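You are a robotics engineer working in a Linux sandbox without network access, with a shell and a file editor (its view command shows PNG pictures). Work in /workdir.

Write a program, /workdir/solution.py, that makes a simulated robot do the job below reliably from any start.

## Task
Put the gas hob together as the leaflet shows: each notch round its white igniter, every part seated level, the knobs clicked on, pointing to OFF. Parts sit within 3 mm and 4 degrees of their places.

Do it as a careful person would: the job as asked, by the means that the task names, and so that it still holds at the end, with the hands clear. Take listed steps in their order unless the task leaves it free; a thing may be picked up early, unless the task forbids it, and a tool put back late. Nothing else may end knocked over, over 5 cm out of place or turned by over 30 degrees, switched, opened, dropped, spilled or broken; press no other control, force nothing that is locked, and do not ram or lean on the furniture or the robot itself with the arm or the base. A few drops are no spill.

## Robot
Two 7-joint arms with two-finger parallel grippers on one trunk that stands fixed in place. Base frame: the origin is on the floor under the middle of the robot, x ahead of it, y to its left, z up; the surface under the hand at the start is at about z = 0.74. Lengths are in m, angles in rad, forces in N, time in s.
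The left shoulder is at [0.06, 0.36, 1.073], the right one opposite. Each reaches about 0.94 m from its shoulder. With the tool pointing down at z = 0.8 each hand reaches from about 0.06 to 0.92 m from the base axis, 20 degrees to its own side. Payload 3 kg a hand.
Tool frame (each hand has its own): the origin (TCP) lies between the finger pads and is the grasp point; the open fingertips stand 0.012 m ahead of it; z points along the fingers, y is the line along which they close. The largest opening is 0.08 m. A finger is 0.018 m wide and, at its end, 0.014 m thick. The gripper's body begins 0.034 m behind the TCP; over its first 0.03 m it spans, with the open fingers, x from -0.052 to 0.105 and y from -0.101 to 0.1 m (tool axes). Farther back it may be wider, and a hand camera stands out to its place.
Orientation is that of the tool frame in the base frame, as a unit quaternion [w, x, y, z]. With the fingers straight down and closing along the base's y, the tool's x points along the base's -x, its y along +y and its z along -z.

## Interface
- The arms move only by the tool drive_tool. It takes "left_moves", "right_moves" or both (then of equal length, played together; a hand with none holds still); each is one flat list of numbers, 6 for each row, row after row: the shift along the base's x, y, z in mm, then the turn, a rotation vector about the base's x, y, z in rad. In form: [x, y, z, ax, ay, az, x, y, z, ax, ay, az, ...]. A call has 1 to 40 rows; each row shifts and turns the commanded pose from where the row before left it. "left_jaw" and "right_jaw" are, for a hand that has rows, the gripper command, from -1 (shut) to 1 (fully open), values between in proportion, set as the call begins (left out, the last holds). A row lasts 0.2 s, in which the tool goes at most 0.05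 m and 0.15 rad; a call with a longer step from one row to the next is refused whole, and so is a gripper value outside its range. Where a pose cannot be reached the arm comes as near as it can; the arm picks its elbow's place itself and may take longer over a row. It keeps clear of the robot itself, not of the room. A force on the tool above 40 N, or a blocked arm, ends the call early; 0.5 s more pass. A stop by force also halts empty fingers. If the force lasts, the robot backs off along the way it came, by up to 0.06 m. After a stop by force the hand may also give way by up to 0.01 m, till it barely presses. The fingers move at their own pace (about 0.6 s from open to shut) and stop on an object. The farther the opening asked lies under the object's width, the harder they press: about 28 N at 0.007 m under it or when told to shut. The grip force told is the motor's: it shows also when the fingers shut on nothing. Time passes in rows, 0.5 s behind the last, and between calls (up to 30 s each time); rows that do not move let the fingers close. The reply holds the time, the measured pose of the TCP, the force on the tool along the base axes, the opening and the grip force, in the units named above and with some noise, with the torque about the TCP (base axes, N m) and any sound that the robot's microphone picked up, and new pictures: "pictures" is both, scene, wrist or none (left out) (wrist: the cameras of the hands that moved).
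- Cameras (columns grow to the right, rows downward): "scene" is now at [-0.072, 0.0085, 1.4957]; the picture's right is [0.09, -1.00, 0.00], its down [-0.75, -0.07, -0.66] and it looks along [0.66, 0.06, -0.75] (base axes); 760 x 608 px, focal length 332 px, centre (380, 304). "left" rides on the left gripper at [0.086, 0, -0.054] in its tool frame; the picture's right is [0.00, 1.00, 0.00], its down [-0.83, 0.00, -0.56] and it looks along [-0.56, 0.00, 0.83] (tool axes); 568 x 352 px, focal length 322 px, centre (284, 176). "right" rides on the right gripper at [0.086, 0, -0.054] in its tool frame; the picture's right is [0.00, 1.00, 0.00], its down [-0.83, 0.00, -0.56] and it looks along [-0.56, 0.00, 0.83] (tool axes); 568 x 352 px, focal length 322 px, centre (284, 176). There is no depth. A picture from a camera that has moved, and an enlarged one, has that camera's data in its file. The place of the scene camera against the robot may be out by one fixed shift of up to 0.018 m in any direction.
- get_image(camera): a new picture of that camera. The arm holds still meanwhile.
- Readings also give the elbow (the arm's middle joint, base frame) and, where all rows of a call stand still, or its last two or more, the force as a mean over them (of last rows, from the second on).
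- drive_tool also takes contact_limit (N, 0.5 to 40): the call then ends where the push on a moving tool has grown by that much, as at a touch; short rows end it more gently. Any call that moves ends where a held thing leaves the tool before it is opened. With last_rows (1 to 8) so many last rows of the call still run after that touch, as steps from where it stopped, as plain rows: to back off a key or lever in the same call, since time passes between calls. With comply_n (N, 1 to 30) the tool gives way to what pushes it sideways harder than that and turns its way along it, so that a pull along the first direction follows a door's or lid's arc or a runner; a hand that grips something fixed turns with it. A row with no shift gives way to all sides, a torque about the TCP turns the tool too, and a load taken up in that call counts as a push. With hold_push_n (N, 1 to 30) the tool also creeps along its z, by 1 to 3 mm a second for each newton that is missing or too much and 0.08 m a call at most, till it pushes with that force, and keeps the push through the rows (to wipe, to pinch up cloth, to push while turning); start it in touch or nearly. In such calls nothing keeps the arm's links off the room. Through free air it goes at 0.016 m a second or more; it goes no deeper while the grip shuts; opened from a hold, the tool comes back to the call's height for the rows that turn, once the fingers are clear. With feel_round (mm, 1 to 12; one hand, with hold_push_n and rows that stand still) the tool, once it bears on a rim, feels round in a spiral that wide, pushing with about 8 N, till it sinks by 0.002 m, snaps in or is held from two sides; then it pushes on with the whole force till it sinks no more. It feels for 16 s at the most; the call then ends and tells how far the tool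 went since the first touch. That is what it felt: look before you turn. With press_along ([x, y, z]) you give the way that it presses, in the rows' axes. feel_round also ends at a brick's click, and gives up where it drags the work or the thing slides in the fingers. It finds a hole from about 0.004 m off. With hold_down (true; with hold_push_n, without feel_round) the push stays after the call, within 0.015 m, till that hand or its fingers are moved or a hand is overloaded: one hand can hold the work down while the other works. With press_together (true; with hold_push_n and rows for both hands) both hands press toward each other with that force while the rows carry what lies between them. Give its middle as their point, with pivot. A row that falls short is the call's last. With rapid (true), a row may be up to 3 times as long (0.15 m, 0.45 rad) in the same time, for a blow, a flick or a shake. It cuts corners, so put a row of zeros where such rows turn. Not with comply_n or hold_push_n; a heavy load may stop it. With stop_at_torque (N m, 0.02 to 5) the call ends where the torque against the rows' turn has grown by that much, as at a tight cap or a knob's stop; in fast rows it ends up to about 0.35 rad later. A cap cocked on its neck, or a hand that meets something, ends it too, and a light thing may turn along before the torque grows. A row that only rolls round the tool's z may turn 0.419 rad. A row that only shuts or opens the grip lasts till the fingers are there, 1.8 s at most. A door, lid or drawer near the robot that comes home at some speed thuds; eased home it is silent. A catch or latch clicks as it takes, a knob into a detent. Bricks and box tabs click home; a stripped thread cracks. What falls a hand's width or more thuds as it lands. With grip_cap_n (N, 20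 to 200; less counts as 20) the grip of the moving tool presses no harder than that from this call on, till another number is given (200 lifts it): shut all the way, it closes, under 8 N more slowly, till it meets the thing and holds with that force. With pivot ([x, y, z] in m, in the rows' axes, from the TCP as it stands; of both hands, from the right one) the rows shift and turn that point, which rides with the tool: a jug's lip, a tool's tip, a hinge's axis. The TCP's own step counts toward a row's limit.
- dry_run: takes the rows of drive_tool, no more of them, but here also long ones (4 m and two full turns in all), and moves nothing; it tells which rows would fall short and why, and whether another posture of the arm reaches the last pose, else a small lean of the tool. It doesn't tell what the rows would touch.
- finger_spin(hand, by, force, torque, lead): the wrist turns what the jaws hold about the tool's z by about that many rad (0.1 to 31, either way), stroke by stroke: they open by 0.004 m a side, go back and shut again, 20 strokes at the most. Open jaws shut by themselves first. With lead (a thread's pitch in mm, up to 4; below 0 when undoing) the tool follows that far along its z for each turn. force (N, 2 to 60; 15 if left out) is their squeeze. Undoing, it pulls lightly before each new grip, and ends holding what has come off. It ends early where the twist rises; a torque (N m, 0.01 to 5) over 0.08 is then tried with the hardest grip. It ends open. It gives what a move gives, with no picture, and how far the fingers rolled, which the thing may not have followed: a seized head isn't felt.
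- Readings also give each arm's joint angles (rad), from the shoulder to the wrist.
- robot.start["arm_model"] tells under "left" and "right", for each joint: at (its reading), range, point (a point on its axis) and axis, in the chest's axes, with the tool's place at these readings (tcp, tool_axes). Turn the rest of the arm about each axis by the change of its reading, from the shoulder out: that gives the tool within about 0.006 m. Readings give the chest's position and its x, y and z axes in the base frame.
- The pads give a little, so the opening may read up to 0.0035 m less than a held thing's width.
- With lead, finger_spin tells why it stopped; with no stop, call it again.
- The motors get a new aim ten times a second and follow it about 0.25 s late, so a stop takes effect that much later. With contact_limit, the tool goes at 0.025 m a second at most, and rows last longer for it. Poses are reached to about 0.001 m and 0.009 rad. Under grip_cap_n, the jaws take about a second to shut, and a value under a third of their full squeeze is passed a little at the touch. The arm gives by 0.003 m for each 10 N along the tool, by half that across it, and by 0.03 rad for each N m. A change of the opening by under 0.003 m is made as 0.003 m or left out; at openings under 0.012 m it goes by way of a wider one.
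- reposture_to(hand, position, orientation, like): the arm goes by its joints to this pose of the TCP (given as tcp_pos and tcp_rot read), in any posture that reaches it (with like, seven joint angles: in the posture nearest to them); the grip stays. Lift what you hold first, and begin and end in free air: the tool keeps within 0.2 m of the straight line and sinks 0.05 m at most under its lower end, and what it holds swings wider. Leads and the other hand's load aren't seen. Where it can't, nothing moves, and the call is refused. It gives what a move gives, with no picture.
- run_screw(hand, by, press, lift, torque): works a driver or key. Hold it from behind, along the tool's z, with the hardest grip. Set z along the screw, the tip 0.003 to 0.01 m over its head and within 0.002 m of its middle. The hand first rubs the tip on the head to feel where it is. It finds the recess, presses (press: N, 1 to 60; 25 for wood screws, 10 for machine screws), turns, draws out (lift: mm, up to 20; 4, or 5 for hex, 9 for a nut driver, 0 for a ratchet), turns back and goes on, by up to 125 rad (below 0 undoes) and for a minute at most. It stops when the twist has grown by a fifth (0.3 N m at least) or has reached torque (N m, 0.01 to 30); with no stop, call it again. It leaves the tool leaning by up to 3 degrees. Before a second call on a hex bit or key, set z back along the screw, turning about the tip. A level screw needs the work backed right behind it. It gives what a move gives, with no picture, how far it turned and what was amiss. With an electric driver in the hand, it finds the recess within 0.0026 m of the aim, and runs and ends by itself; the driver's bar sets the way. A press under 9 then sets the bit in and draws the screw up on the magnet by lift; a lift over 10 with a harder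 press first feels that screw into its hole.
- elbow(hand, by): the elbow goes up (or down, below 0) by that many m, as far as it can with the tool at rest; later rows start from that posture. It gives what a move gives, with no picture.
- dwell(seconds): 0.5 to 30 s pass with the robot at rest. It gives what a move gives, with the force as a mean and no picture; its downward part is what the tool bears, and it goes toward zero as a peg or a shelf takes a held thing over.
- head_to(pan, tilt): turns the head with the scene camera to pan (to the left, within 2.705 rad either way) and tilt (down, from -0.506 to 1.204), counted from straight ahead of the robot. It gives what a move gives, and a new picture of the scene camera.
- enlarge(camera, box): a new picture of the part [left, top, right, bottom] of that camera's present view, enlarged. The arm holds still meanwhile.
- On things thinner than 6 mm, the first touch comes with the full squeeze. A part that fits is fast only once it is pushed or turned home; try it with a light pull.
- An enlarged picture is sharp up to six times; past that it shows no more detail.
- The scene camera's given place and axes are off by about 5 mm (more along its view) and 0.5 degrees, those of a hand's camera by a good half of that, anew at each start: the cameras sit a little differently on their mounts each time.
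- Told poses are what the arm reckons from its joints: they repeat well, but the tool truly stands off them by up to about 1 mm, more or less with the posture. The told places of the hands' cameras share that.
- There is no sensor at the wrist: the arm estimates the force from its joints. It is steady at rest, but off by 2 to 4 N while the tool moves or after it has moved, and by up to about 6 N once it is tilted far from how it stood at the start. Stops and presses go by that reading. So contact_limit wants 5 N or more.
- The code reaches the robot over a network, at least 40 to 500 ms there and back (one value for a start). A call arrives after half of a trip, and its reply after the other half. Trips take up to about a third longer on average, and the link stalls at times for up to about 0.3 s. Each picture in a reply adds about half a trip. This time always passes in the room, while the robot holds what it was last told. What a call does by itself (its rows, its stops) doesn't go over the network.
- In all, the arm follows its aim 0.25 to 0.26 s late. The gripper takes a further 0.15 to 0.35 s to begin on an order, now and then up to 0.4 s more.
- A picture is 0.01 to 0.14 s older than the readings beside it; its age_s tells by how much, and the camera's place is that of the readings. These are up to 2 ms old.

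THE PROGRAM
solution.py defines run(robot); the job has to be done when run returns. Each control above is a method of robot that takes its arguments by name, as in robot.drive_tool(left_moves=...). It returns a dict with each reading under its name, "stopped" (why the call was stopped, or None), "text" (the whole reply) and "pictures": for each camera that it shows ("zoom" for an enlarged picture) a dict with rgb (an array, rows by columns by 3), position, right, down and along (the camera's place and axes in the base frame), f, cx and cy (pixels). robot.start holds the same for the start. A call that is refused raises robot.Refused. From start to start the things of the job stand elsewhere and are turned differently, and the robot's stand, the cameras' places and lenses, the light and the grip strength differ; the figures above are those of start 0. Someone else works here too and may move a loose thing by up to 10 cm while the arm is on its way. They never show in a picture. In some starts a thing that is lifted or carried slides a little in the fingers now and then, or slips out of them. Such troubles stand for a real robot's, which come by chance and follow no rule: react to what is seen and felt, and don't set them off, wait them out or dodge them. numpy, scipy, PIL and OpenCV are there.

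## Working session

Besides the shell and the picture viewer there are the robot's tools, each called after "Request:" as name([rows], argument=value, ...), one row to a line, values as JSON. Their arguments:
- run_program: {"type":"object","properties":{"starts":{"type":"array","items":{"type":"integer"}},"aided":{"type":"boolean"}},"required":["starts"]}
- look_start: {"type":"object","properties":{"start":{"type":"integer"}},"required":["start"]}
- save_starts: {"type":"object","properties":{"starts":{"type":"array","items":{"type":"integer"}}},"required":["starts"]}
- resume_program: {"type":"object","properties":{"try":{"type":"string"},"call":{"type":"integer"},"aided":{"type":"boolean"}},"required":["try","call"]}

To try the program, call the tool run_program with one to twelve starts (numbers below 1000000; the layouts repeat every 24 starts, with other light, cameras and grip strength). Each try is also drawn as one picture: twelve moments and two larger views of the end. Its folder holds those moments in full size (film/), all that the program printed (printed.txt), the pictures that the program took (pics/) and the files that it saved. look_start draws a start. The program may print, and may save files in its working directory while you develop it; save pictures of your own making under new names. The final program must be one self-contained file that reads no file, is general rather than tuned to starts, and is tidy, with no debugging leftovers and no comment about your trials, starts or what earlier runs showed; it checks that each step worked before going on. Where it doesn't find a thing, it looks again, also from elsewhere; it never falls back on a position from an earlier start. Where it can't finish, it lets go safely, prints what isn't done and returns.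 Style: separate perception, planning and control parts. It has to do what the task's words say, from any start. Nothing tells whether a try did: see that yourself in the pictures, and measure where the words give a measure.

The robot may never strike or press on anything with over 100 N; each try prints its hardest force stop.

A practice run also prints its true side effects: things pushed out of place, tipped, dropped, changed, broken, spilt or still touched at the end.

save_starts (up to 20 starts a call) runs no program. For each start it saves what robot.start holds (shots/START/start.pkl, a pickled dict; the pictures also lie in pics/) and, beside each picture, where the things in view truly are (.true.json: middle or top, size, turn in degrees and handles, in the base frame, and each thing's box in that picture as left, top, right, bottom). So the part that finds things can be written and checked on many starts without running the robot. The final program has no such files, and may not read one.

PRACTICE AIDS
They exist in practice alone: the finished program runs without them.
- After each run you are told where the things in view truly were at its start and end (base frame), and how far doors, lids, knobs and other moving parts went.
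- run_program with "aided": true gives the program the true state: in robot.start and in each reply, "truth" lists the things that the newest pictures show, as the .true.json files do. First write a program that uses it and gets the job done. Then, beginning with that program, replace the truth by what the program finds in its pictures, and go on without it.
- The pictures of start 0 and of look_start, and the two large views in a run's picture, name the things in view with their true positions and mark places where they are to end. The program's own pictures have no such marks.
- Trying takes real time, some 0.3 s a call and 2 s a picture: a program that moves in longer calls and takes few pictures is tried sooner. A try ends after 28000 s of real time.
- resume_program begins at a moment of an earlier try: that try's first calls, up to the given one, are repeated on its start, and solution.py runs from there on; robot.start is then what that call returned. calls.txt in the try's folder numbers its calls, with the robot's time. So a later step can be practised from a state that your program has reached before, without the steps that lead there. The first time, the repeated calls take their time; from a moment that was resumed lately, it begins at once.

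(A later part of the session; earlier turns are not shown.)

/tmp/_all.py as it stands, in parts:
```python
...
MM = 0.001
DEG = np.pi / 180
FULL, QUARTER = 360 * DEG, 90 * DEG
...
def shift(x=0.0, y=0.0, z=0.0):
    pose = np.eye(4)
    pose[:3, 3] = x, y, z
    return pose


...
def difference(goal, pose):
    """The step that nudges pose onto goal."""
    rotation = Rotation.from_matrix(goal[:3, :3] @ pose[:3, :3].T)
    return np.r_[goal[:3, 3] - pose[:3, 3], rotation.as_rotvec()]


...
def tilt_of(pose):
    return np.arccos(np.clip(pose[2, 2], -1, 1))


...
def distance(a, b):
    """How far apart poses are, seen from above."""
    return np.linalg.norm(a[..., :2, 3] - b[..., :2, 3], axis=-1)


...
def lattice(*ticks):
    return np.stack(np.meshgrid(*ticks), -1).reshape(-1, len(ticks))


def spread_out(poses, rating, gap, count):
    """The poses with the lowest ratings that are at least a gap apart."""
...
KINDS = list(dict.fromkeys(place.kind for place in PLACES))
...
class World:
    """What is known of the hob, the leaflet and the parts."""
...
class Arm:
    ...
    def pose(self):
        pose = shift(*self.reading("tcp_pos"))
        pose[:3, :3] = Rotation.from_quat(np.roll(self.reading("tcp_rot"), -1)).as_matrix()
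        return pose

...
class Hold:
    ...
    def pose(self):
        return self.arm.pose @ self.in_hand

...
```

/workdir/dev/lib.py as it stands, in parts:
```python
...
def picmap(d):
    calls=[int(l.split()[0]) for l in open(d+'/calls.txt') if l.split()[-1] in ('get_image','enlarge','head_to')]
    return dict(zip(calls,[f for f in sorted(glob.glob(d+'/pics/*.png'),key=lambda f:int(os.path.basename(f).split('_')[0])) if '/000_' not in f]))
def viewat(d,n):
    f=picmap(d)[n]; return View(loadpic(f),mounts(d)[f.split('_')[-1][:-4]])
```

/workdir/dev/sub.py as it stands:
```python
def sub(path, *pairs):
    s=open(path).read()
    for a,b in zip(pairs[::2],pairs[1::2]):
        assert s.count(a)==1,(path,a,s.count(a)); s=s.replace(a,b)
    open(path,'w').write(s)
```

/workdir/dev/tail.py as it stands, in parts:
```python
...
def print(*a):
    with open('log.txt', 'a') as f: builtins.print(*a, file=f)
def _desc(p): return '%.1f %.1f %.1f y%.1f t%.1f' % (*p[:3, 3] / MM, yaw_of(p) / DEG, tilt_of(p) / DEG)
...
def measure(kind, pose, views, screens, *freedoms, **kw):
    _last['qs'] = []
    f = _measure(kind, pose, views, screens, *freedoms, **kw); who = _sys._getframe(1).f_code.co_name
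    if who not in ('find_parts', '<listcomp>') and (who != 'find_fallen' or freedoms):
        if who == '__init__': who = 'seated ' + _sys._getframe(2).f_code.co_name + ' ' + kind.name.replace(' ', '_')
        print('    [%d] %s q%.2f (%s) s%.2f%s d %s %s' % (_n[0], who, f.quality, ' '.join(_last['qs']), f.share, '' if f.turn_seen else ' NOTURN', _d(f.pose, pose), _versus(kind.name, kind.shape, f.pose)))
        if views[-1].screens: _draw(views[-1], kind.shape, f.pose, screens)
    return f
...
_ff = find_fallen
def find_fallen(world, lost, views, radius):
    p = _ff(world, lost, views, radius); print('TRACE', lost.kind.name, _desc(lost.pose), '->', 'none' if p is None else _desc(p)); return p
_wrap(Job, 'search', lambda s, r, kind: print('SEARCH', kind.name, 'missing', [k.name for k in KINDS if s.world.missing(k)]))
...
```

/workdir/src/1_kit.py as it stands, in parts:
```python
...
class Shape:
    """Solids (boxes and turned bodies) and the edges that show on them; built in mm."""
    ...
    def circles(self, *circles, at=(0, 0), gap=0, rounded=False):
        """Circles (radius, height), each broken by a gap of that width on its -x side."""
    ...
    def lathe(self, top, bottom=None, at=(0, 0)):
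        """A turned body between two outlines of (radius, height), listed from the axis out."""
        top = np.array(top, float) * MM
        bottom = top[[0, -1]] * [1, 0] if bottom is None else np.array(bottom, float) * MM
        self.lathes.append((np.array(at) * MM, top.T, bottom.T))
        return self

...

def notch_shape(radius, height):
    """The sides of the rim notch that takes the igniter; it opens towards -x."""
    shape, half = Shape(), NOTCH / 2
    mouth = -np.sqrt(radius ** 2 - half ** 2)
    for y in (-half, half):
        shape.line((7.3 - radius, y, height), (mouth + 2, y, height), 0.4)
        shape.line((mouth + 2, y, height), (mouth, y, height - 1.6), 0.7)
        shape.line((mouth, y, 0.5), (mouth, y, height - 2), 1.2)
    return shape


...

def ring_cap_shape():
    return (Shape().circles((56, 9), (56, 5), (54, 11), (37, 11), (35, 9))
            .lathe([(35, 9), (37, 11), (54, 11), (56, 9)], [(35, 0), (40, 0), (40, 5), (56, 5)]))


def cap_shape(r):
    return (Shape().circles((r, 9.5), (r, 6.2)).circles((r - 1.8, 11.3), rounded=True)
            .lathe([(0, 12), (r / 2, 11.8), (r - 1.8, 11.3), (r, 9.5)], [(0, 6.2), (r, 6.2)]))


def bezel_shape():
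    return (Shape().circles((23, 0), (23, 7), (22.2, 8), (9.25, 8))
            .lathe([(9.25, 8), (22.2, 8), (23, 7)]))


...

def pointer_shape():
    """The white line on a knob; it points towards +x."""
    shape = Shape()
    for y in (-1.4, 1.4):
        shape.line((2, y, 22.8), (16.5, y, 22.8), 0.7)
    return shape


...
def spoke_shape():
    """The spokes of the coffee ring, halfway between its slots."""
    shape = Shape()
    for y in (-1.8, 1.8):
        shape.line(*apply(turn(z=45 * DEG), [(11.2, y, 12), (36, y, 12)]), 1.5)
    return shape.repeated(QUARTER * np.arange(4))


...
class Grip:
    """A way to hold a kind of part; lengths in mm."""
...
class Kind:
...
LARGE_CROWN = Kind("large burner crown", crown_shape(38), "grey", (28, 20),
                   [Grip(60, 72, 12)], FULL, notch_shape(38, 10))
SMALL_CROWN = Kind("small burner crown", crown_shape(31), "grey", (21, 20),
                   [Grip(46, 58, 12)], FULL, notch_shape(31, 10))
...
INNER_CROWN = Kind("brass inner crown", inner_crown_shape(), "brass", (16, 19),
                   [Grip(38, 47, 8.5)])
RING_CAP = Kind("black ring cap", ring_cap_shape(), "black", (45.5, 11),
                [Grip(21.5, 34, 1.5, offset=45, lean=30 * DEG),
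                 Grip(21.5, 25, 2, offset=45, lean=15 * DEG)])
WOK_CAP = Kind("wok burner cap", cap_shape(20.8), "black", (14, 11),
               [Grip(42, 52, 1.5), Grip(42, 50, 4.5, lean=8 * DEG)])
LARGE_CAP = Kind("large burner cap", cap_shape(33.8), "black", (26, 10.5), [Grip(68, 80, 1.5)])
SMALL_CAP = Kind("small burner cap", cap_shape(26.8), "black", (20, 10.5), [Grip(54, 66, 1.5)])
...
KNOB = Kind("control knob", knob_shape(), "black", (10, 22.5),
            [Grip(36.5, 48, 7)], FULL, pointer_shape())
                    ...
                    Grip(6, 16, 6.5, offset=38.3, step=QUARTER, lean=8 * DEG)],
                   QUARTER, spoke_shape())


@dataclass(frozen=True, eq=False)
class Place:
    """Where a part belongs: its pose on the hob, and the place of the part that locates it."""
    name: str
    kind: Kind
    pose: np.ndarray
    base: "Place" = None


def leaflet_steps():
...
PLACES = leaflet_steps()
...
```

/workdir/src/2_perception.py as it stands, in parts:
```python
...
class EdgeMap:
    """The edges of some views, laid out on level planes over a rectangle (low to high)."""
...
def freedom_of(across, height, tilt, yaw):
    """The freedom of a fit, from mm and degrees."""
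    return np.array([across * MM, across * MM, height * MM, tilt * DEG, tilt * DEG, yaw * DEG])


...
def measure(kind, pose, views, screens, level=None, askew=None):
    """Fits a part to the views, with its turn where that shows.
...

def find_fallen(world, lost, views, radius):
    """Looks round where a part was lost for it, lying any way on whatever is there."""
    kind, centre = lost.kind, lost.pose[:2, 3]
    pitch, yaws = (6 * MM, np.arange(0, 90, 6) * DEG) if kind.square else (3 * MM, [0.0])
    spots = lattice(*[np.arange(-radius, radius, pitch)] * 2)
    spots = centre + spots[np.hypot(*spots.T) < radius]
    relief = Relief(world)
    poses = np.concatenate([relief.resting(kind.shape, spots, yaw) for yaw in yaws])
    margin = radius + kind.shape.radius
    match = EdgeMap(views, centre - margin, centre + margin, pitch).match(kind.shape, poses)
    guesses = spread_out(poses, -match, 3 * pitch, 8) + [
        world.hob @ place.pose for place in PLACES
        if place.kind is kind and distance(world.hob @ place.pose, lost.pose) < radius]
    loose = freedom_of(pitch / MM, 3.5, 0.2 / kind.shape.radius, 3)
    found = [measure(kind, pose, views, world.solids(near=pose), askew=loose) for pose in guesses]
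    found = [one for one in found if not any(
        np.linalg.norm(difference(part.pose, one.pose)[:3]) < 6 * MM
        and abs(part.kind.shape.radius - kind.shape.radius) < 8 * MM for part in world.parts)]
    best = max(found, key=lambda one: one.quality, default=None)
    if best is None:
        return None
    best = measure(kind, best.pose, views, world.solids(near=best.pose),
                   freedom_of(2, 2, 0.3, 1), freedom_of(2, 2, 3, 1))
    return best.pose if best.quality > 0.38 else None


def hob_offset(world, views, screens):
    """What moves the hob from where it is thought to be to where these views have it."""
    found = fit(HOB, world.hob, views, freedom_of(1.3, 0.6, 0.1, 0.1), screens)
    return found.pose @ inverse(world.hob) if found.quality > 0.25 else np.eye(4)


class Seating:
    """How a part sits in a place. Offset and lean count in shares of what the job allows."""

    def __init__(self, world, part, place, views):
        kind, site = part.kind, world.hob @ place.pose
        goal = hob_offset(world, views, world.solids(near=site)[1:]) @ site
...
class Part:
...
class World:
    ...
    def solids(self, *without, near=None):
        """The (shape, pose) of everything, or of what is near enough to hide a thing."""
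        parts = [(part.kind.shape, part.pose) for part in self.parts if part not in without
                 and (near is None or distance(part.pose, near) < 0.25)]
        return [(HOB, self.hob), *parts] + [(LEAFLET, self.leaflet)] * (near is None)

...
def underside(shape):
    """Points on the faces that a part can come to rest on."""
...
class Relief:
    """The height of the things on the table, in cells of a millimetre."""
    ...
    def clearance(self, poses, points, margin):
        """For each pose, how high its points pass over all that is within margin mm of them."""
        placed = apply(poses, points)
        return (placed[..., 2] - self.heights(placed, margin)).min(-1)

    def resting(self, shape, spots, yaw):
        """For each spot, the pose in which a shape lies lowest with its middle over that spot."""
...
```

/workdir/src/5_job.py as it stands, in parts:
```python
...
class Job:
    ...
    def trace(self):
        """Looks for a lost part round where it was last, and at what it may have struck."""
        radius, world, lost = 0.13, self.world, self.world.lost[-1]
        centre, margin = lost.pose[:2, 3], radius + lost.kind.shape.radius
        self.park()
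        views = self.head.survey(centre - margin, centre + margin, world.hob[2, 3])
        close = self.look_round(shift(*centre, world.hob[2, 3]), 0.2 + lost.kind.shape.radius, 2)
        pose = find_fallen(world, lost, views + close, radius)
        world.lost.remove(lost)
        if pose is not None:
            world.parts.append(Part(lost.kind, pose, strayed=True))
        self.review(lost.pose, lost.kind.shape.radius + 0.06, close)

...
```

```bash
cd /workdir; cat dev/lib.py; cat dev/build.py dev/rep.sh dev/sub.py; ls runs | tail -30; ls dev
```

```text
import glob,json,os,pickle,time,sys
_src=''.join(open(f).read() for f in sorted(glob.glob('/workdir/src/*.py')))
open('/tmp/_all.py','w').write(_src)
exec(compile(_src,'/tmp/_all.py','exec'))
np.set_printoptions(precision=4,suppress=True,linewidth=200)
def loadpic(path):
    j=json.load(open(path[:-4]+'.json')); j={k:np.array(v) if isinstance(v,list) else v for k,v in j.items()}
    j['rgb']=cv2.imread(path)[:,:,::-1].copy(); return j
def mount0(h):
    c=pickle.load(open('/workdir/dev/cal0.pkl','rb'))[h]; return shift(*c[:3])@turn(*c[3:6])
def overlay(view,items,scale=1,screens=()):
    im=cv2.resize(view.rgb[:,:,::-1],None,fx=scale,fy=scale,interpolation=cv2.INTER_CUBIC)
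    for shape,pose in items:
        P=apply(pose,shape.points); s=view.sees(P,[(shape,pose),*screens]); uv=(view.project(P[s])[0]+0.5)*scale-0.5
        for u,v in np.rint(uv).astype(int): im[max(v,0):v+1,max(u,0):u+1]=(0,255,0)
    return im
def desc(p): return '%.4f %.4f %.4f yaw %.2f tilt %.2f'%(*p[:3,3],yaw_of(p)/DEG,tilt_of(p)/DEG)
def refine(build,params,obs,freedom,width=0.5e-3,iters=4,fixed=()):
    """obs: list of [view,pose]; jointly fits shape parameters (mm) and per-view poses"""
    names=[k for k in params if k not in fixed]; params=dict(params)
    for it in range(iters):
        S=build(**params); dP=[]
        for k in names:
            S2=build(**{**params,k:params[k]+1e-4})
            if S2.points.shape!=S.points.shape: S2=build(**{**params,k:params[k]-1e-4}); dP.append((S.points-S2.points)/1e-4)
            else: dP.append((S2.points-S.points)/1e-4)
        dP=np.array(dP); n=len(names); N=n+6*len(obs); pr=[]
        for v,p in obs:
            e=EdgeProbe(v,S,p,(),4*width); Jp=np.einsum('kij,ij->ik',dP[:,e.seen]@p[:3,:3].T,e.jacobian[:,:3]); e.jacobian=np.c_[Jp,e.jacobian]; pr.append(e)
        x=np.zeros(N); w=width*(0.3/1)**(it/(iters-1))
        for _ in range(10):
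            prior=np.r_[np.full(n,1/3.0**2),np.tile(np.maximum(freedom,1e-7)**-2.0,len(obs))]; H=np.diag(prior); g=-prior*x
            for i,e in enumerate(pr):
                ix=np.r_[np.arange(n),n+6*i+np.arange(6)]
                m,miss,b=e.affinity(x[ix],w); m*=0.2/(m.sum(1,keepdims=True)+0.3)/b**2
                H[np.ix_(ix,ix)]+=e.jacobian.T@(e.jacobian*m.sum(1)[:,None]); g[ix]+=e.jacobian.T@(m*miss).sum(1)
            x+=np.linalg.solve(H,g)
        for k,d in zip(names,x): params[k]+=d
        for i,o in enumerate(obs): o[1]=nudged(o[1],x[n+6*i:n+6*i+6])
    sd=np.sqrt(np.diag(np.linalg.inv(H)))[:n]
    print(' '.join('%s=%.2f(%.2f)'%(k,params[k],s) for k,s in zip(names,sd)))
    return params
def truth(s):
    out={}
    for f in glob.glob(f'/workdir/shots/{s%24}/**/*.true.json',recursive=True):
        for t in json.load(open(f))['things']: out[(t['name'],*t['centre'])]=t
    return list(out.values())
def mounts(d):
    L=open(d+'/log.txt').read().split('\n')
    return {l.split()[1]:nudged(np.eye(4),np.array(l.split()[2:8],float)*freedom_of(1,1,1,1)) for l in L if l.startswith('calib')}
def toolof(v):
    R=np.c_[[0,1,0],[-.83,0,-.56],[-.56,0,.83]]; cam=shift(.086,0,-.054); cam[:3,:3]=R/np.linalg.norm(R,axis=0); return v.told@inverse(cam)
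def handviews(d):
    M=mounts(d)
    for f in sorted(glob.glob(d+'/pics/*_left.png')+glob.glob(d+'/pics/*_right.png')):
        yield f,View(loadpic(f),M[f.split('_')[-1][:-4]])
def picmap(d):
    calls=[int(l.split()[0]) for l in open(d+'/calls.txt') if l.split()[-1] in ('get_image','enlarge','head_to')]
    return dict(zip(calls,[f for f in sorted(glob.glob(d+'/pics/*.png'),key=lambda f:int(os.path.basename(f).split('_')[0])) if '/000_' not in f]))
def viewat(d,n):
    f=picmap(d)[n]; return View(loadpic(f),mounts(d)[f.split('_')[-1][:-4]])
import glob,sys
s=''.join(open(f).read() for f in sorted(glob.glob('/workdir/src/*.py')))
for extra in sys.argv[1:]: s+=open(extra).read()
open('/workdir/solution.py','w').write(s); compile(s,'solution.py','exec'); print(len(s.splitlines()),'lines')
#!/bin/bash
# short report of a run: everything but routine lines
for d in /workdir/runs/$1_start*; do echo "== $(basename $d) moves $(grep -c MOVE $d/log.txt) snaps $(grep -c snap $d/log.txt)"
grep -v -E 'MOVE|\] (find_fallen|sight|check_hold|target|seated|inspect) |^    (grip|down) |^calib|REPOSTURE|^The hob is put|^ERR|^END|heard=snap|^found 19' $d/log.txt | cut -c1-${2:-190} | head -${3:-30}; done
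def sub(path, *pairs):
    s=open(path).read()
    for a,b in zip(pairs[::2],pairs[1::2]):
        assert s.count(a)==1,(path,a,s.count(a)); s=s.replace(a,b)
    open(path,'w').write(s)
024_start12
025_start10
025_start17
025_start19
025_start21
025_start22
025_start23
025_start24
025_start26
026_start17
027_start100
027_start101
027_start102
027_start103
027_start96
027_start97
027_start98
027_start99
028_start32
028_start33
028_start34
028_start35
028_start36
028_start37
028_start38
028_start39
029_start0
030_start0
030_start2
030_start4
ba0.py
base.py
build.py
cal0.pkl
exp1.py
exp2.py
exp_flip.py
exp_flip1.py
exp_hand.py
exp_touch.py
geo.py
lib.py
mont.py
mover_test.py
plan_test.py
refit.py
rep.sh
rz.py
src_022
src_025
stats.py
sub.py
tail.py
tail_drop.py
which.py
worlds
worlds.py
```

```bash
cd /workdir; cat > /tmp/e.py <<'EOF'
exec(open('dev/sub.py').read())
sub('src/1_kit.py',
'''def notch_shape(radius, height):''',
'''def upturned_crown_shape(r):
    return (Shape().circles((r, 20), (r, 11.6), (r - 8.2, 20), (r - 7.8, 11.5))
            .lathe([(0, 11.5), (r - 8.2, 11.5), (r - 8.2, 20), (r, 20)],
                   [(0, 0), (r - 8, 0), (r - 8, 10), (r, 11.6)]))


def notch_shape(radius, height):''',
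'''def ring_cap_shape():''',
'''def upturned_inner_crown_shape():
    return (Shape().circles((19, 0), (19, 11), (8.2, 11), (8.2, 16.6), (7, 19))
            .lathe([(0, 19), (7, 19), (8.2, 16.6), (8.2, 11), (19, 11)]))


def ring_cap_shape():''',
'''def cap_shape(r):''',
'''def upturned_ring_cap_shape():
    return (Shape().circles((56, 4.8), (56, 2), (39.4, 4.8), (38.9, 11), (35.4, 11))
            .lathe([(35.4, 11), (38.9, 11), (39.4, 4.8), (56, 4.8)], [(35.4, 0), (54, 0), (56, 2)]))


def cap_shape(r):''',
'''def bezel_shape():''',
'''def upturned_cap_shape(r):
    return (Shape().circles((r, 4.6), (r, 7.1), (r - 9.8, 7.1), (r - 9.8, 11.9))
            .lathe([(0, 11.9), (r - 9.8, 11.9), (r - 9.8, 7.1), (r, 7.1)],
                   [(0, 0), (r - 2, 0.7), (r, 4.6)]))


def bezel_shape():''',
'''def pointer_shape():''',
'''def upturned_knob_shape():
    return (Shape().circles((19, 22.5), (3, 22.5), (17.4, 2))
            .lathe([(0, 22.5), (19, 22.5)], [(0, 0), (16, 0), (17.4, 2), (19, 22.5)]))


def pointer_shape():''',
'''                   QUARTER, spoke_shape())
''',
'''                   QUARTER, spoke_shape())
UPTURNED = {kind: Kind(f"upturned {kind.name}", shape, kind.tone, face, [grip], righted=kind)
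            for kind, shape, face, grip in (
                (LARGE_CROWN, upturned_crown_shape(38), (34, 20), Grip(76, 80, 9)),
                (SMALL_CROWN, upturned_crown_shape(31), (27, 20), Grip(62, 74, 9)),
                (INNER_CROWN, upturned_inner_crown_shape(), (14, 11), Grip(38, 47, 1.5)),
                (RING_CAP, upturned_ring_cap_shape(), (48, 4.8), Grip(21.5, 34, 1.5, offset=45)),
                (WOK_CAP, upturned_cap_shape(20.8), (16, 7.1), Grip(42, 52, 1)),
                (LARGE_CAP, upturned_cap_shape(33.8), (29, 7.1), Grip(68, 80, 1)),
                (SMALL_CAP, upturned_cap_shape(26.8), (22, 7.1), Grip(54, 66, 1)),
                (KNOB, upturned_knob_shape(), (12, 22.5), Grip(38, 48, 7)))}
''')
s=open('src/2_perception.py').read()
a=s.index('def find_fallen'); b=s.index('def hob_offset')
s=s[:a]+'''def find_fallen(world, lost, views, radius):
    """Looks round where a part was lost for it, either way up, on whatever is there."""
    kind, relief = lost.kind.proper, Relief(world)
    best, best_rating = None, -np.inf
    for side in filter(None, (kind, UPTURNED.get(kind))):
        found = find_lying(world, relief, side, lost.pose, views, radius)
        if found is not None and found.quality > 0.38:
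            gap = relief.clearance(found.pose, underside(side.shape), 0)
            rating = found.quality - 0.05 * np.clip(abs(gap) / MM - 1, 0, 5) - 0.05 * (side is not kind)
            if rating > best_rating:
                best, best_rating = Part(side, found.pose, strayed=True), rating
    return best


def find_lying(world, relief, kind, site, views, radius):
    """The best fit of a part that has come to rest within a radius of the site, or None."""
    centre = site[:2, 3]
    pitch, yaws = (6 * MM, np.arange(0, 90, 6) * DEG) if kind.square else (3 * MM, [0.0])
    spots = lattice(*[np.arange(-radius, radius, pitch)] * 2)
    spots = centre + spots[np.hypot(*spots.T) < radius]
    poses = np.concatenate([relief.resting(kind.shape, spots, yaw) for yaw in yaws])
    margin = radius + kind.shape.radius
    match = EdgeMap(views, centre - margin, centre + margin, pitch).match(kind.shape, poses)
    guesses = spread_out(poses, -match, 3 * pitch, 8) + [
        world.hob @ place.pose for place in PLACES
        if place.kind is kind and distance(world.hob @ place.pose, site) < radius]
    loose = freedom_of(pitch / MM, 3.5, 0.2 / kind.shape.radius, 3)
    found = [measure(kind, pose, views, world.solids(near=pose), askew=loose) for pose in guesses]
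    found = [one for one in found if not any(
        np.linalg.norm(difference(part.pose, one.pose)[:3]) < 6 * MM
        and abs(part.kind.shape.radius - kind.shape.radius) < 8 * MM for part in world.parts)]
    best = max(found, key=lambda one: one.quality, default=None)
    return best and measure(kind, best.pose, views, world.solids(near=best.pose),
                            freedom_of(2, 2, 0.3, 1), freedom_of(2, 2, 3, 1))


'''+s[b:]
open('src/2_perception.py','w').write(s)
sub('src/5_job.py','''        pose = find_fallen(world, lost, views + close, radius)
        world.lost.remove(lost)
        if pose is not None:
            world.parts.append(Part(lost.kind, pose, strayed=True))
''','''        found = find_fallen(world, lost, views + close, radius)
        world.lost.remove(lost)
        if found:
            world.parts.append(found)
''')
sub('dev/tail.py','''    p = _ff(world, lost, views, radius); print('TRACE', lost.kind.name, _desc(lost.pose), '->', 'none' if p is None else _desc(p)); return p''',
'''    p = _ff(world, lost, views, radius); print('TRACE', lost.kind.name, _desc(lost.pose), '->', 'none' if p is None else ('UPTURNED ' if p.kind.righted else '') + _desc(p.pose)); return p
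_fl = find_lying
def find_lying(world, relief, kind, *a):
    f = _fl(world, relief, kind, *a)
    if f: print('  LYING', kind.name, 'q%.2f gap %.1f' % (f.quality, relief.clearance(f.pose, underside(kind.shape), 0) / MM), _desc(f.pose))
    return f''',
"(who != 'find_fallen' or freedoms)","(who != 'find_lying' or freedoms)")
EOF
python3 /tmp/e.py; sed -i 's/(find_fallen|sight/(find_lying|sight/' dev/rep.sh
grep -h -B3 TRACE runs/028_start36/log.txt | head -30; grep calib runs/028_start36/log.txt; grep PIC runs/030_*/log.txt
```

```text
DROP wok burner base 8 24 659.1 16.8 813.6 y20.3 t0.0
Setback with the wok burner base: the left hand didn't arrive: INJECTED.
    [62] find_fallen q0.53 (0.13 0.53) s0.93 d -0.0 -0.0 -0.0 -0.0 0.1 -0.1 | f-t 0.8 0.3 0.1 t26 z[0.734, 0.82]
TRACE wok burner base 659.0 16.8 813.6 y20.3 t0.0 -> 653.8 -47.4 766.3 y23.6 t25.9
--
DROP small burner crown 6 26 623.8 -302.2 812.4 y-1.6 t0.1
Setback with the small burner crown: the right hand didn't arrive: INJECTED.
    [125] find_fallen q0.46 (0.46 0.47) s1.00 d 0.0 0.1 -0.0 0.4 -0.1 0.1 | f-t 0.3 -0.6 -0.5 t0 z[0.74, 0.76]
TRACE small burner crown 623.8 -302.2 812.4 y-1.6 t0.1 -> 646.3 -357.6 739.5 y-4.2 t0.1
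--
    [158] sight q0.03 (0.03 0.05) s0.79 d 5.1 -8.0 0.5 -0.0 -0.1 -0.0 | f-t -53.2 17.3 0.7 t0 z[0.74, 0.756]
Setback with the brass flame ring: the brass flame ring isn't where it was.
    [165] find_fallen q0.71 (0.71 0.71) s0.83 d 0.0 0.0 -0.0 -0.0 -0.1 0.0 | f-t 0.8 1.0 -0.8 t0 z[0.74, 0.756]
TRACE brass flame ring 795.8 748.3 740.1 y0.0 t0.0 -> 854.8 724.0 739.2 y0.0 t0.0
--
Setback with the brass flame ring: the brass flame ring doesn't lie in the hand as it did.
    [193] REPOSTURE left [-0.569, -0.318, 0.014, 2.208, 0.003, 1.25, -0.555]
    [199] find_fallen q0.66 (0.66 0.66) s0.79 d 0.0 -0.0 -0.0 -0.1 -0.0 -0.0 | f-t 0.4 0.3 -0.4 t0 z[0.78, 0.796]
TRACE brass flame ring 549.4 349.6 780.0 y176.3 t0.0 -> 547.4 348.3 779.6 y0.0 t0.1
--
DROP brass inner crown 16 25 653.2 230.3 828.0 y82.4 t0.3
Setback with the brass inner crown: the left hand didn't arrive: INJECTED.
    [239] find_fallen q0.65 (0.65 0.65) s0.92 d 0.3 -0.2 0.0 -0.6 -1.0 0.0 | f-t 0.3 0.9 0.2 t0 z[0.78, 0.799]
TRACE brass inner crown 653.2 230.3 828.0 y82.4 t0.3 -> 622.3 188.9 779.7 y0.1 t0.1
--
Setback with the small burner cap: the right hand didn't arrive: INJECTED.
    [343] REPOSTURE right [-0.468, -0.396, 0.012, 2.279, 0.005, 1.253, -0.457]
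    [352] find_fallen q0.73 (0.73 0.72) s0.76 d 0.1 -0.1 -0.1 -0.8 0.6 0.0 | f-t -0.3 0.5 -4.2 t180 z[0.74, 0.752]
TRACE small burner cap 591.4 10.7 825.5 y132.1 t0.4 -> 628.7 -52.5 735.8 y-0.1 t0.1
--
calib left 0.7 -0.9 -4.1 0.3 0.1 0.1 | 619.6 200.8 780.6 y0.0 t0.0
calib right -0.7 -3.8 1.2 -0.3 -0.0 -0.0 | 620.2 199.2 780.2 y-0.2 t0.0
runs/030_start0/log.txt:PIC 68 knob bezel | True 570.9 31.3 779.3 y-89.9 t0.4 [([0.57, 0.03, 0.784], 180)]
runs/030_start0/log.txt:PIC 70 knob bezel | True 570.9 31.3 779.3 y-89.9 t0.4 [([0.57, 0.03, 0.784], 180)]
runs/030_start0/log.txt:PIC 72 knob bezel | True 570.9 31.3 779.3 y-89.9 t0.4 [([0.57, 0.03, 0.784], 180)]
runs/030_start0/log.txt:PIC 100 brass flame ring | True 549.6 161.5 778.9 y90.0 t0.0 [([0.549, 0.161, 0.788], 180)]
runs/030_start0/log.txt:PIC 102 brass flame ring | True 549.6 161.5 778.9 y90.0 t0.0 [([0.549, 0.161, 0.788], 180)]
runs/030_start0/log.txt:PIC 105 brass flame ring | True 549.6 161.5 778.9 y90.0 t0.0 [([0.549, 0.161, 0.788], 180)]
runs/030_start0/log.txt:PIC 136 small burner crown | True 591.0 -39.3 779.5 y-89.6 t0.2 [([0.59, -0.039, 0.79], 180)]
runs/030_start0/log.txt:PIC 139 small burner crown | True 591.0 -39.3 779.5 y-89.6 t0.2 [([0.59, -0.039, 0.79], 180)]
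runs/030_start0/log.txt:PIC 142 small burner crown | True 591.0 -39.3 779.5 y-89.6 t0.2 [([0.59, -0.039, 0.79], 180)]
runs/030_start0/log.txt:PIC 159 brass inner crown | False 473.7 -199.3 786.3 y-0.1 t0.0 [([0.474, -0.2, 0.749], 0)]
runs/030_start0/log.txt:PIC 162 brass inner crown | False 473.7 -199.3 786.3 y-0.1 t0.0 [([0.474, -0.2, 0.749], 0)]
runs/030_start0/log.txt:PIC 166 brass inner crown | False 473.7 -199.3 786.3 y-0.1 t0.0 [([0.474, -0.2, 0.749], 0)]
runs/030_start2/log.txt:PIC 68 knob bezel | True 529.3 -8.7 779.3 y89.8 t0.1 [([0.529, -0.007, 0.784], 180)]
runs/030_start2/log.txt:PIC 70 knob bezel | True 529.3 -8.7 779.3 y89.8 t0.1 [([0.529, -0.007, 0.784], 180)]
runs/030_start2/log.txt:PIC 72 knob bezel | True 529.3 -8.7 779.3 y89.8 t0.1 [([0.529, -0.007, 0.784], 180)]
runs/030_start2/log.txt:PIC 100 black ring cap | True 580.3 130.8 778.7 y89.8 t0.2 [([0.58, 0.131, 0.785], 180)]
runs/030_start2/log.txt:PIC 103 black ring cap | True 580.3 130.8 778.7 y89.8 t0.2 [([0.58, 0.131, 0.785], 180)]
runs/030_start2/log.txt:PIC 106 black ring cap | True 580.3 130.8 778.7 y89.8 t0.2 [([0.58, 0.131, 0.785], 180)]
runs/030_start2/log.txt:PIC 138 control knob | True 580.5 -19.7 781.0 y-90.0 t0.1 []
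runs/030_start2/log.txt:PIC 141 control knob | True 580.5 -19.7 781.0 y-90.0 t0.1 []
runs/030_start2/log.txt:PIC 144 control knob | True 580.5 -19.7 781.0 y-90.0 t0.1 []
runs/030_start2/log.txt:PIC 170 large burner cap | True 489.6 60.9 779.0 y-89.8 t0.3 [([0.49, 0.061, 0.786], 180)]
runs/030_start2/log.txt:PIC 172 large burner cap | True 489.6 60.9 779.0 y-89.8 t0.3 [([0.49, 0.061, 0.786], 180)]
runs/030_start2/log.txt:PIC 174 large burner cap | True 489.6 60.9 779.0 y-89.8 t0.3 [([0.49, 0.061, 0.786], 180)]
runs/030_start4/log.txt:PIC 48 wok burner cap | False 464.6 -153.7 740.5 y0.0 t0.0 []
runs/030_start4/log.txt:PIC 51 wok burner cap | False 464.6 -153.7 740.5 y0.0 t0.0 []
runs/030_start4/log.txt:PIC 54 wok burner cap | False 464.6 -153.7 740.5 y0.0 t0.0 []
runs/030_start4/log.txt:PIC 84 knob bezel | True 538.7 -0.5 780.2 y-90.0 t0.2 [([0.539, 0.0, 0.784], 180)]
runs/030_start4/log.txt:PIC 87 knob bezel | True 538.7 -0.5 780.2 y-90.0 t0.2 [([0.539, 0.0, 0.784], 180)]
runs/030_start4/log.txt:PIC 89 knob bezel | True 538.7 -0.5 780.2 y-90.0 t0.2 [([0.539, 0.0, 0.784], 180)]
runs/030_start4/log.txt:PIC 121 coffee pot ring | True 619.5 70.3 779.6 y89.7 t0.4 [([0.62, 0.07, 0.786], 180)]
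runs/030_start4/log.txt:PIC 124 coffee pot ring | True 619.5 70.3 779.6 y89.7 t0.4 [([0.62, 0.07, 0.786], 180)]
runs/030_start4/log.txt:PIC 127 coffee pot ring | True 619.5 70.3 779.6 y89.7 t0.4 [([0.62, 0.07, 0.786], 180)]
runs/030_start4/log.txt:PIC 159 large burner crown | True 519.5 -70.3 752.4 y-89.8 t0.2 [([0.518, -0.07, 0.757], 166)]
runs/030_start4/log.txt:PIC 162 large burner crown | True 519.5 -70.3 752.4 y-89.8 t0.2 [([0.518, -0.07, 0.757], 166)]
runs/030_start4/log.txt:PIC 165 large burner crown | True 519.5 -70.3 752.4 y-89.8 t0.2 [([0.518, -0.07, 0.757], 166)]
```

```bash
cd /workdir; sed -n '/PIC 142/,/PIC 159/p' runs/030_start0/log.txt | cut -c1-220; echo; sed -n '1,/PIC 48/p' runs/030_start4/log.txt | cut -c1-220; cat dev/exp_flip1.py
```

```text
PIC 142 small burner crown | True 591.0 -39.3 779.5 y-89.6 t0.2 [([0.59, -0.039, 0.79], 180)]
[142] t=376 MOVE left brass inner crown g0 at 472.8 -199.1 740.6 y0.0 t0.0 cost 0.0 lean 0 head -60 -> 550.0 0.0 1000.0 y60.0 t0.0
    [146] sight q0.58 (0.58 0.59) s0.79 d 1.5 -0.1 -0.7 0.0 -0.0 -0.0 | f-t 0.3 0.8 0.4 t0 z[0.74, 0.759]
    grip 37.3 miss 0.0 -0.3 -0.1 -0.2 -0.1 0.2
    [153] drive_tool row 4 (left hand): the held thing left the tool heard=None open 0.0 79.7
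setback the left hand didn't arrive: stopped in row 4 (left hand): the held thing left the tool; the commanded pose is now the measured one
PIC 159 brass inner crown | False 473.7 -199.3 786.3 y-0.1 t0.0 [([0.474, -0.2, 0.749], 0)]

calib left 2.8 -0.5 -0.4 -0.1 -0.0 -0.0 | 619.2 200.3 780.7 y-0.1 t0.0
    [25] REPOSTURE left [-0.571, -0.318, 0.017, 2.208, 0.007, 1.251, -0.555]
calib right 0.1 2.1 0.5 -0.0 -0.2 -0.1 | 619.7 199.9 780.1 y-0.1 t0.0
found 19 []
[38] t=73 MOVE left wok burner cap g0 at 464.6 -153.7 740.5 y0.0 t0.0 cost 0.0 lean 0 head 0 -> 550.0 0.0 1000.0 y0.0 t0.0
    [43] sight q0.00 (0.02 0.00) s0.72 d 6.5 0.8 0.2 0.0 0.0 0.0 | f-t -60.9 -72.9 0.7 t0 z[0.74, 0.752]
setback the wok burner cap isn't where it was
PIC 48 wok burner cap | False 464.6 -153.7 740.5 y0.0 t0.0 []
def _assemble(job):
    job.prepare()
    y = round(job.world.hob[1, 3], 2); x = round(job.world.hob[0, 3], 2)
    kinds = {(0.62, 0.1): [BEZEL, FLAME_RING, SMALL_CROWN, INNER_CROWN], (0.67, 0.15): [BEZEL, RING_CAP, KNOB, LARGE_CAP], (0.62, 0.2): [WOK_CAP, BEZEL, COFFEE_RING, LARGE_CROWN]}[x, y]
    for kind in kinds:
        part, ok = _flip(job, kind)
        job.world.lost.clear(); job.world.parts.append(part); part.kind = dataclasses.replace(part.kind, righted=None)
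        for side, pose in job.planner.viewpoints(part.pose, 0.11 + kind.shape.radius, 3):
            with suppress(Setback):
                job.travel(job.arms[side], pose, 80); job.arms[side].look()
                T = [t for t in _last['truth'] if t['name'] == kind.name and np.linalg.norm(t['centre'][:2] - part.pose[:2, 3]) < 0.02]
                print('PIC', _n[0], kind.name, '|', ok, _desc(part.pose), [(t['centre'], t.get('tilt')) for t in T])
Job.assemble = _assemble
```

```bash
cd /workdir; cat > dev/fallen_test.py <<'EOF'
exec(open('/workdir/dev/lib.py').read())
import re
from multiprocessing import Pool
KN={k.name:k for k in KINDS}; PN={p.name:p for p in PLACES}
def cases(d):
    L=open(d+'/log.txt').read().split('\n'); pm=picmap(d)
    hob=np.mean([[float(x) for x in l.split('|')[1].split()[:3]] for l in L if l.startswith('calib')][-2:],axis=0)*MM
    placed=[]; last=None; n=0
    for l in L:
        m=re.match(r'\s*\[(\d+)\]',l)
        if m: n=int(m[1])
        if 'MOVE' in l:
            if last: placed.append(last)
            t=l.split('-> ')[1]; last=t if t in PN else None
        if l.startswith('Setback'): last=None
        if l.startswith('TRACE'):
            m=re.match(r'TRACE (.*?) (\S+) (\S+) (\S+) y\S+ t\S+ -> (.*)',l)
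            calls=[c for c in sorted(pm) if c<=n][-2:]
            calls=[c for c in calls if pm[c].split('_')[-1][:-4] in ('left','right')]
            yield d,hob,list(placed),m[1],[float(x)*MM for x in m.group(2,3,4)],m[5],calls,prev
        prev=l
def one(c):
    d,hob,placed,name,at,res,calls,prev=c
    if not calls or KN[name] not in UPTURNED: return ''
    w=World(shift(*hob),shift(1.2,0,0.74))
    for p in set(placed):
        if PN[p].kind is not KN[name]: w.parts.append(Part(PN[p].kind,w.hob@PN[p].pose,PN[p]))
    views=[viewat(d,n) for n in calls]; rel=Relief(w); out=f'{d[-7:]} {calls[-1]} {name:20s} {re.findall(r" t(\d+) z",prev)} was {res} |'
    for k in (KN[name],UPTURNED[KN[name]]):
        f=find_lying(w,rel,k,shift(*at),views,0.13)
        out+=' q%.2f gap %.1f at %.0f %.0f t%.0f |'%(f.quality,rel.clearance(f.pose,underside(k.shape),0)/MM,*f.pose[:2,3]/MM,tilt_of(f.pose)/DEG) if f else ' none |'
    return out
if __name__=='__main__':
    C=[c for d in sorted(glob.glob('runs/%s_start*'%sys.argv[1])) for c in cases(d)]
    with Pool(4) as p:
        for o in p.imap(one,C):
            if o: print(o,flush=True)
EOF
python3 --version; nproc; sed -i 's/{re.findall(r" t(\\d+) z",prev)}/{prev.split("| f-t")[-1].split(" t")[-1][:3]}/' dev/fallen_test.py; time python3 dev/fallen_test.py 028
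```

```text
Python 3.13.15
2
start32 144 brass inner crown    0 z was 704.2 301.0 797.7 y-0.0 t0.0 | q0.70 gap -0.9 at 704 301 t0 | q0.52 gap -0.9 at 704 301 t0 |
start32 185 black ring cap       7 z was 644.2 694.4 744.5 y-0.1 t7.7 | q0.61 gap -1.4 at 644 694 t8 | q0.32 gap 6.1 at 644 693 t0 |
start32 226 wok burner cap       15  was 566.6 88.9 781.4 y-0.2 t14.0 | q0.73 gap -1.2 at 567 89 t14 | q0.46 gap -4.3 at 567 89 t14 |
start32 291 small burner cap     0 z was 523.8 86.0 795.7 y0.0 t0.0 | q0.79 gap -0.6 at 524 86 t0 | q0.47 gap -4.0 at 524 86 t0 |
start32 444 control knob         0 z was 531.8 -309.2 739.8 y-18.2 t0.0 | q0.57 gap -0.6 at 532 -309 t0 | q0.45 gap -5.8 at 526 -396 t9 |
start33 193 brass inner crown    0 z was 454.9 -198.4 739.9 y0.0 t0.1 | q0.63 gap 7.5 at 455 -198 t0 | q0.48 gap 7.9 at 455 -198 t0 |
start33 235 black ring cap       0 z was 593.9 678.2 739.7 y0.0 t0.2 | q0.56 gap -0.6 at 594 678 t0 | q0.38 gap 2.6 at 594 678 t0 |
start33 275 wok burner cap       10  was 690.3 175.5 814.9 y0.0 t8.6 | q0.56 gap 0.6 at 690 176 t9 | q0.37 gap -2.6 at 690 176 t9 |
start33 427 control knob             was 593.8 -234.0 740.7 y-24.7 t0.1 | q0.61 gap 0.3 at 495 -340 t0 | q0.41 gap -6.8 at 495 -338 t10 |
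start33 470 control knob             was 495.0 -241.7 740.3 y20.1 t0.0 | q0.58 gap -0.1 at 495 -242 t0 | q0.36 gap -4.5 at 495 -243 t0 |
start34 131 small burner crown   0 z was 524.5 86.5 781.6 y11.9 t0.2 | q0.61 gap -8.2 at 525 86 t0 | q0.30 gap -8.2 at 524 87 t0 |
start35 176 brass inner crown    33  was 609.3 73.1 780.7 y-0.0 t26.3 | q0.65 gap -0.9 at 608 73 t33 | q0.28 gap 5.0 at 612 79 t0 |
start35 311 small burner cap     10  was 560.1 -46.8 782.3 y0.1 t10.0 | q0.71 gap -0.3 at 560 -47 t10 | q0.42 gap -3.8 at 560 -47 t11 |
start35 413 control knob         0 z was 538.1 -340.4 740.5 y14.7 t0.0 | q0.70 gap -0.1 at 538 -341 t0 | q0.46 gap -7.2 at 536 -340 t9 |
start35 470 control knob         0 z was 543.6 -453.4 740.4 y41.3 t0.1 | q0.62 gap 0.1 at 544 -454 t0 | q0.45 gap -8.3 at 543 -455 t8 |
start36 125 small burner crown   0 z was 646.3 -357.6 739.5 y-4.2 t0.1 | q0.49 gap -1.2 at 646 -358 t0 | q0.41 gap -13.1 at 646 -358 t0 |
start36 239 brass inner crown    0 z was 622.3 188.9 779.7 y0.1 t0.1 | q0.64 gap 4.5 at 622 189 t0 | q0.47 gap 4.3 at 622 189 t0 |
start36 352 small burner cap     180 was 628.7 -52.5 735.8 y-0.1 t0.1 | q0.74 gap 1.9 at 629 -52 t0 | q0.66 gap -1.9 at 629 -53 t0 |
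start36 398 small burner cap     180 was 460.6 69.7 775.8 y-0.0 t0.1 | q0.78 gap 1.9 at 460 70 t0 | q0.71 gap -1.9 at 460 70 t0 |
start36 452 small burner cap     180 was 589.5 100.8 775.9 y-0.0 t0.1 | q0.77 gap 1.8 at 589 101 t0 | q0.69 gap -2.0 at 589 101 t0 |
start36 516 small burner cap     180 was 470.2 119.5 775.9 y0.0 t0.1 | q0.77 gap 2.0 at 470 120 t0 | q0.70 gap -1.8 at 470 120 t0 |
start37 187 brass inner crown    180 was 601.7 117.6 771.9 y0.0 t0.1 | q0.59 gap -0.7 at 602 117 t0 | q0.75 gap -0.7 at 602 117 t0 |
start37 261 wok burner cap       0 z was 629.0 359.5 779.6 y-0.0 t0.0 | q0.79 gap 5.6 at 629 359 t0 | q0.48 gap 1.8 at 629 359 t0 |
start37 301 wok burner cap       0 z was 659.2 379.4 779.6 y-0.0 t0.1 | q0.79 gap 5.5 at 659 379 t0 | q0.48 gap 1.7 at 659 379 t0 |
start37 348 wok burner cap       0 z was 769.8 369.2 779.4 y0.0 t0.0 | q0.82 gap 5.3 at 770 369 t0 | q0.49 gap 1.5 at 770 369 t0 |
start37 385 wok burner cap       0 z was 609.5 289.4 779.8 y-0.0 t0.1 | q0.84 gap 5.6 at 610 289 t0 | q0.51 gap 1.8 at 610 289 t0 |
start37 422 wok burner cap       0 z was 729.6 388.7 779.9 y-0.0 t0.1 | q0.79 gap 5.8 at 730 389 t0 | q0.48 gap 2.0 at 730 389 t0 |
start37 468 wok burner cap       0 z was 789.4 260.1 779.6 y-0.0 t0.0 | q0.78 gap 5.3 at 790 260 t0 | q0.48 gap 1.4 at 790 260 t0 |
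start37 513 wok burner cap       0 z was 660.8 380.0 779.8 y-0.0 t0.0 | q0.77 gap 5.6 at 661 380 t0 | q0.47 gap 1.8 at 661 380 t0 |
start37 534 wok burner cap       0 z was 637.6 376.9 779.7 y-0.0 t0.0 | q0.79 gap 5.7 at 638 377 t0 | q0.48 gap 1.8 at 638 377 t0 |
start37 583 brass inner crown    180 was 610.6 308.4 772.0 y0.0 t0.0 | q0.58 gap -0.2 at 611 308 t0 | q0.73 gap -0.3 at 611 308 t0 |
start37 651 black ring cap       25  was 633.5 267.5 797.8 y0.9 t24.4 | q0.61 gap -0.9 at 634 267 t25 | q0.38 gap -2.0 at 632 267 t25 |
start38 162 brass inner crown    0 z was 574.5 -31.5 779.3 y-0.0 t0.1 | q0.68 gap 7.3 at 575 -32 t0 | q0.50 gap 7.3 at 574 -32 t0 |
start38 240 large burner cap     180 was 757.9 -117.0 735.5 y-0.0 t0.0 | q0.65 gap 2.4 at 758 -117 t0 | q0.58 gap -1.2 at 758 -117 t0 |
start38 317 large burner cap     180 was 699.4 10.1 775.4 y-0.0 t0.2 | q0.77 gap 1.9 at 699 10 t0 | q0.69 gap -1.9 at 699 10 t0 |
start38 366 large burner cap     180 was 699.5 9.5 775.3 y0.0 t0.2 | q0.73 gap 1.9 at 699 9 t0 | q0.66 gap -1.9 at 699 10 t0 |
start38 412 large burner cap     180 was 680.3 59.8 775.7 y0.0 t0.0 | q0.79 gap 2.0 at 680 60 t0 | q0.71 gap -1.7 at 680 60 t0 |
start38 464 large burner cap     180 was 750.2 -40.4 775.1 y0.0 t0.1 | q0.70 gap 1.9 at 750 -40 t0 | q0.62 gap -1.8 at 750 -40 t0 |
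start38 503 large burner cap     180 was 671.2 9.9 775.4 y0.0 t0.1 | q0.76 gap 2.0 at 671 10 t0 | q0.67 gap -1.8 at 671 10 t0 |
start38 557 large burner cap     180 was 689.8 39.2 775.4 y0.0 t0.1 | q0.76 gap 1.7 at 690 39 t0 | q0.69 gap -2.0 at 690 39 t0 |
start38 601 large burner cap     180 was 770.4 118.2 775.7 y-0.0 t0.1 | q0.78 gap 2.0 at 770 118 t0 | q0.71 gap -1.8 at 770 118 t0 |
start38 646 large burner cap     180 was 690.0 19.5 775.4 y-0.0 t0.1 | q0.77 gap 2.0 at 690 20 t0 | q0.66 gap -1.8 at 690 20 t0 |
start39 122 small burner crown   0 z was 568.9 -146.2 740.8 y-4.6 t0.3 | q0.57 gap -0.6 at 569 -146 t0 | q0.46 gap -12.0 at 569 -146 t0 |
start39 226 wok burner cap       0 z was 540.7 -74.7 740.2 y0.0 t0.1 | q0.68 gap 4.9 at 541 -75 t0 | q0.44 gap 1.0 at 541 -75 t0 |
start39 417 control knob             was 481.0 109.3 781.2 y-8.6 t0.1 | q0.58 gap 0.8 at 481 109 t0 | q0.30 gap -0.9 at 481 111 t0 |
real	3m15.955s
user	6m19.826s
sys	0m6.829s
```

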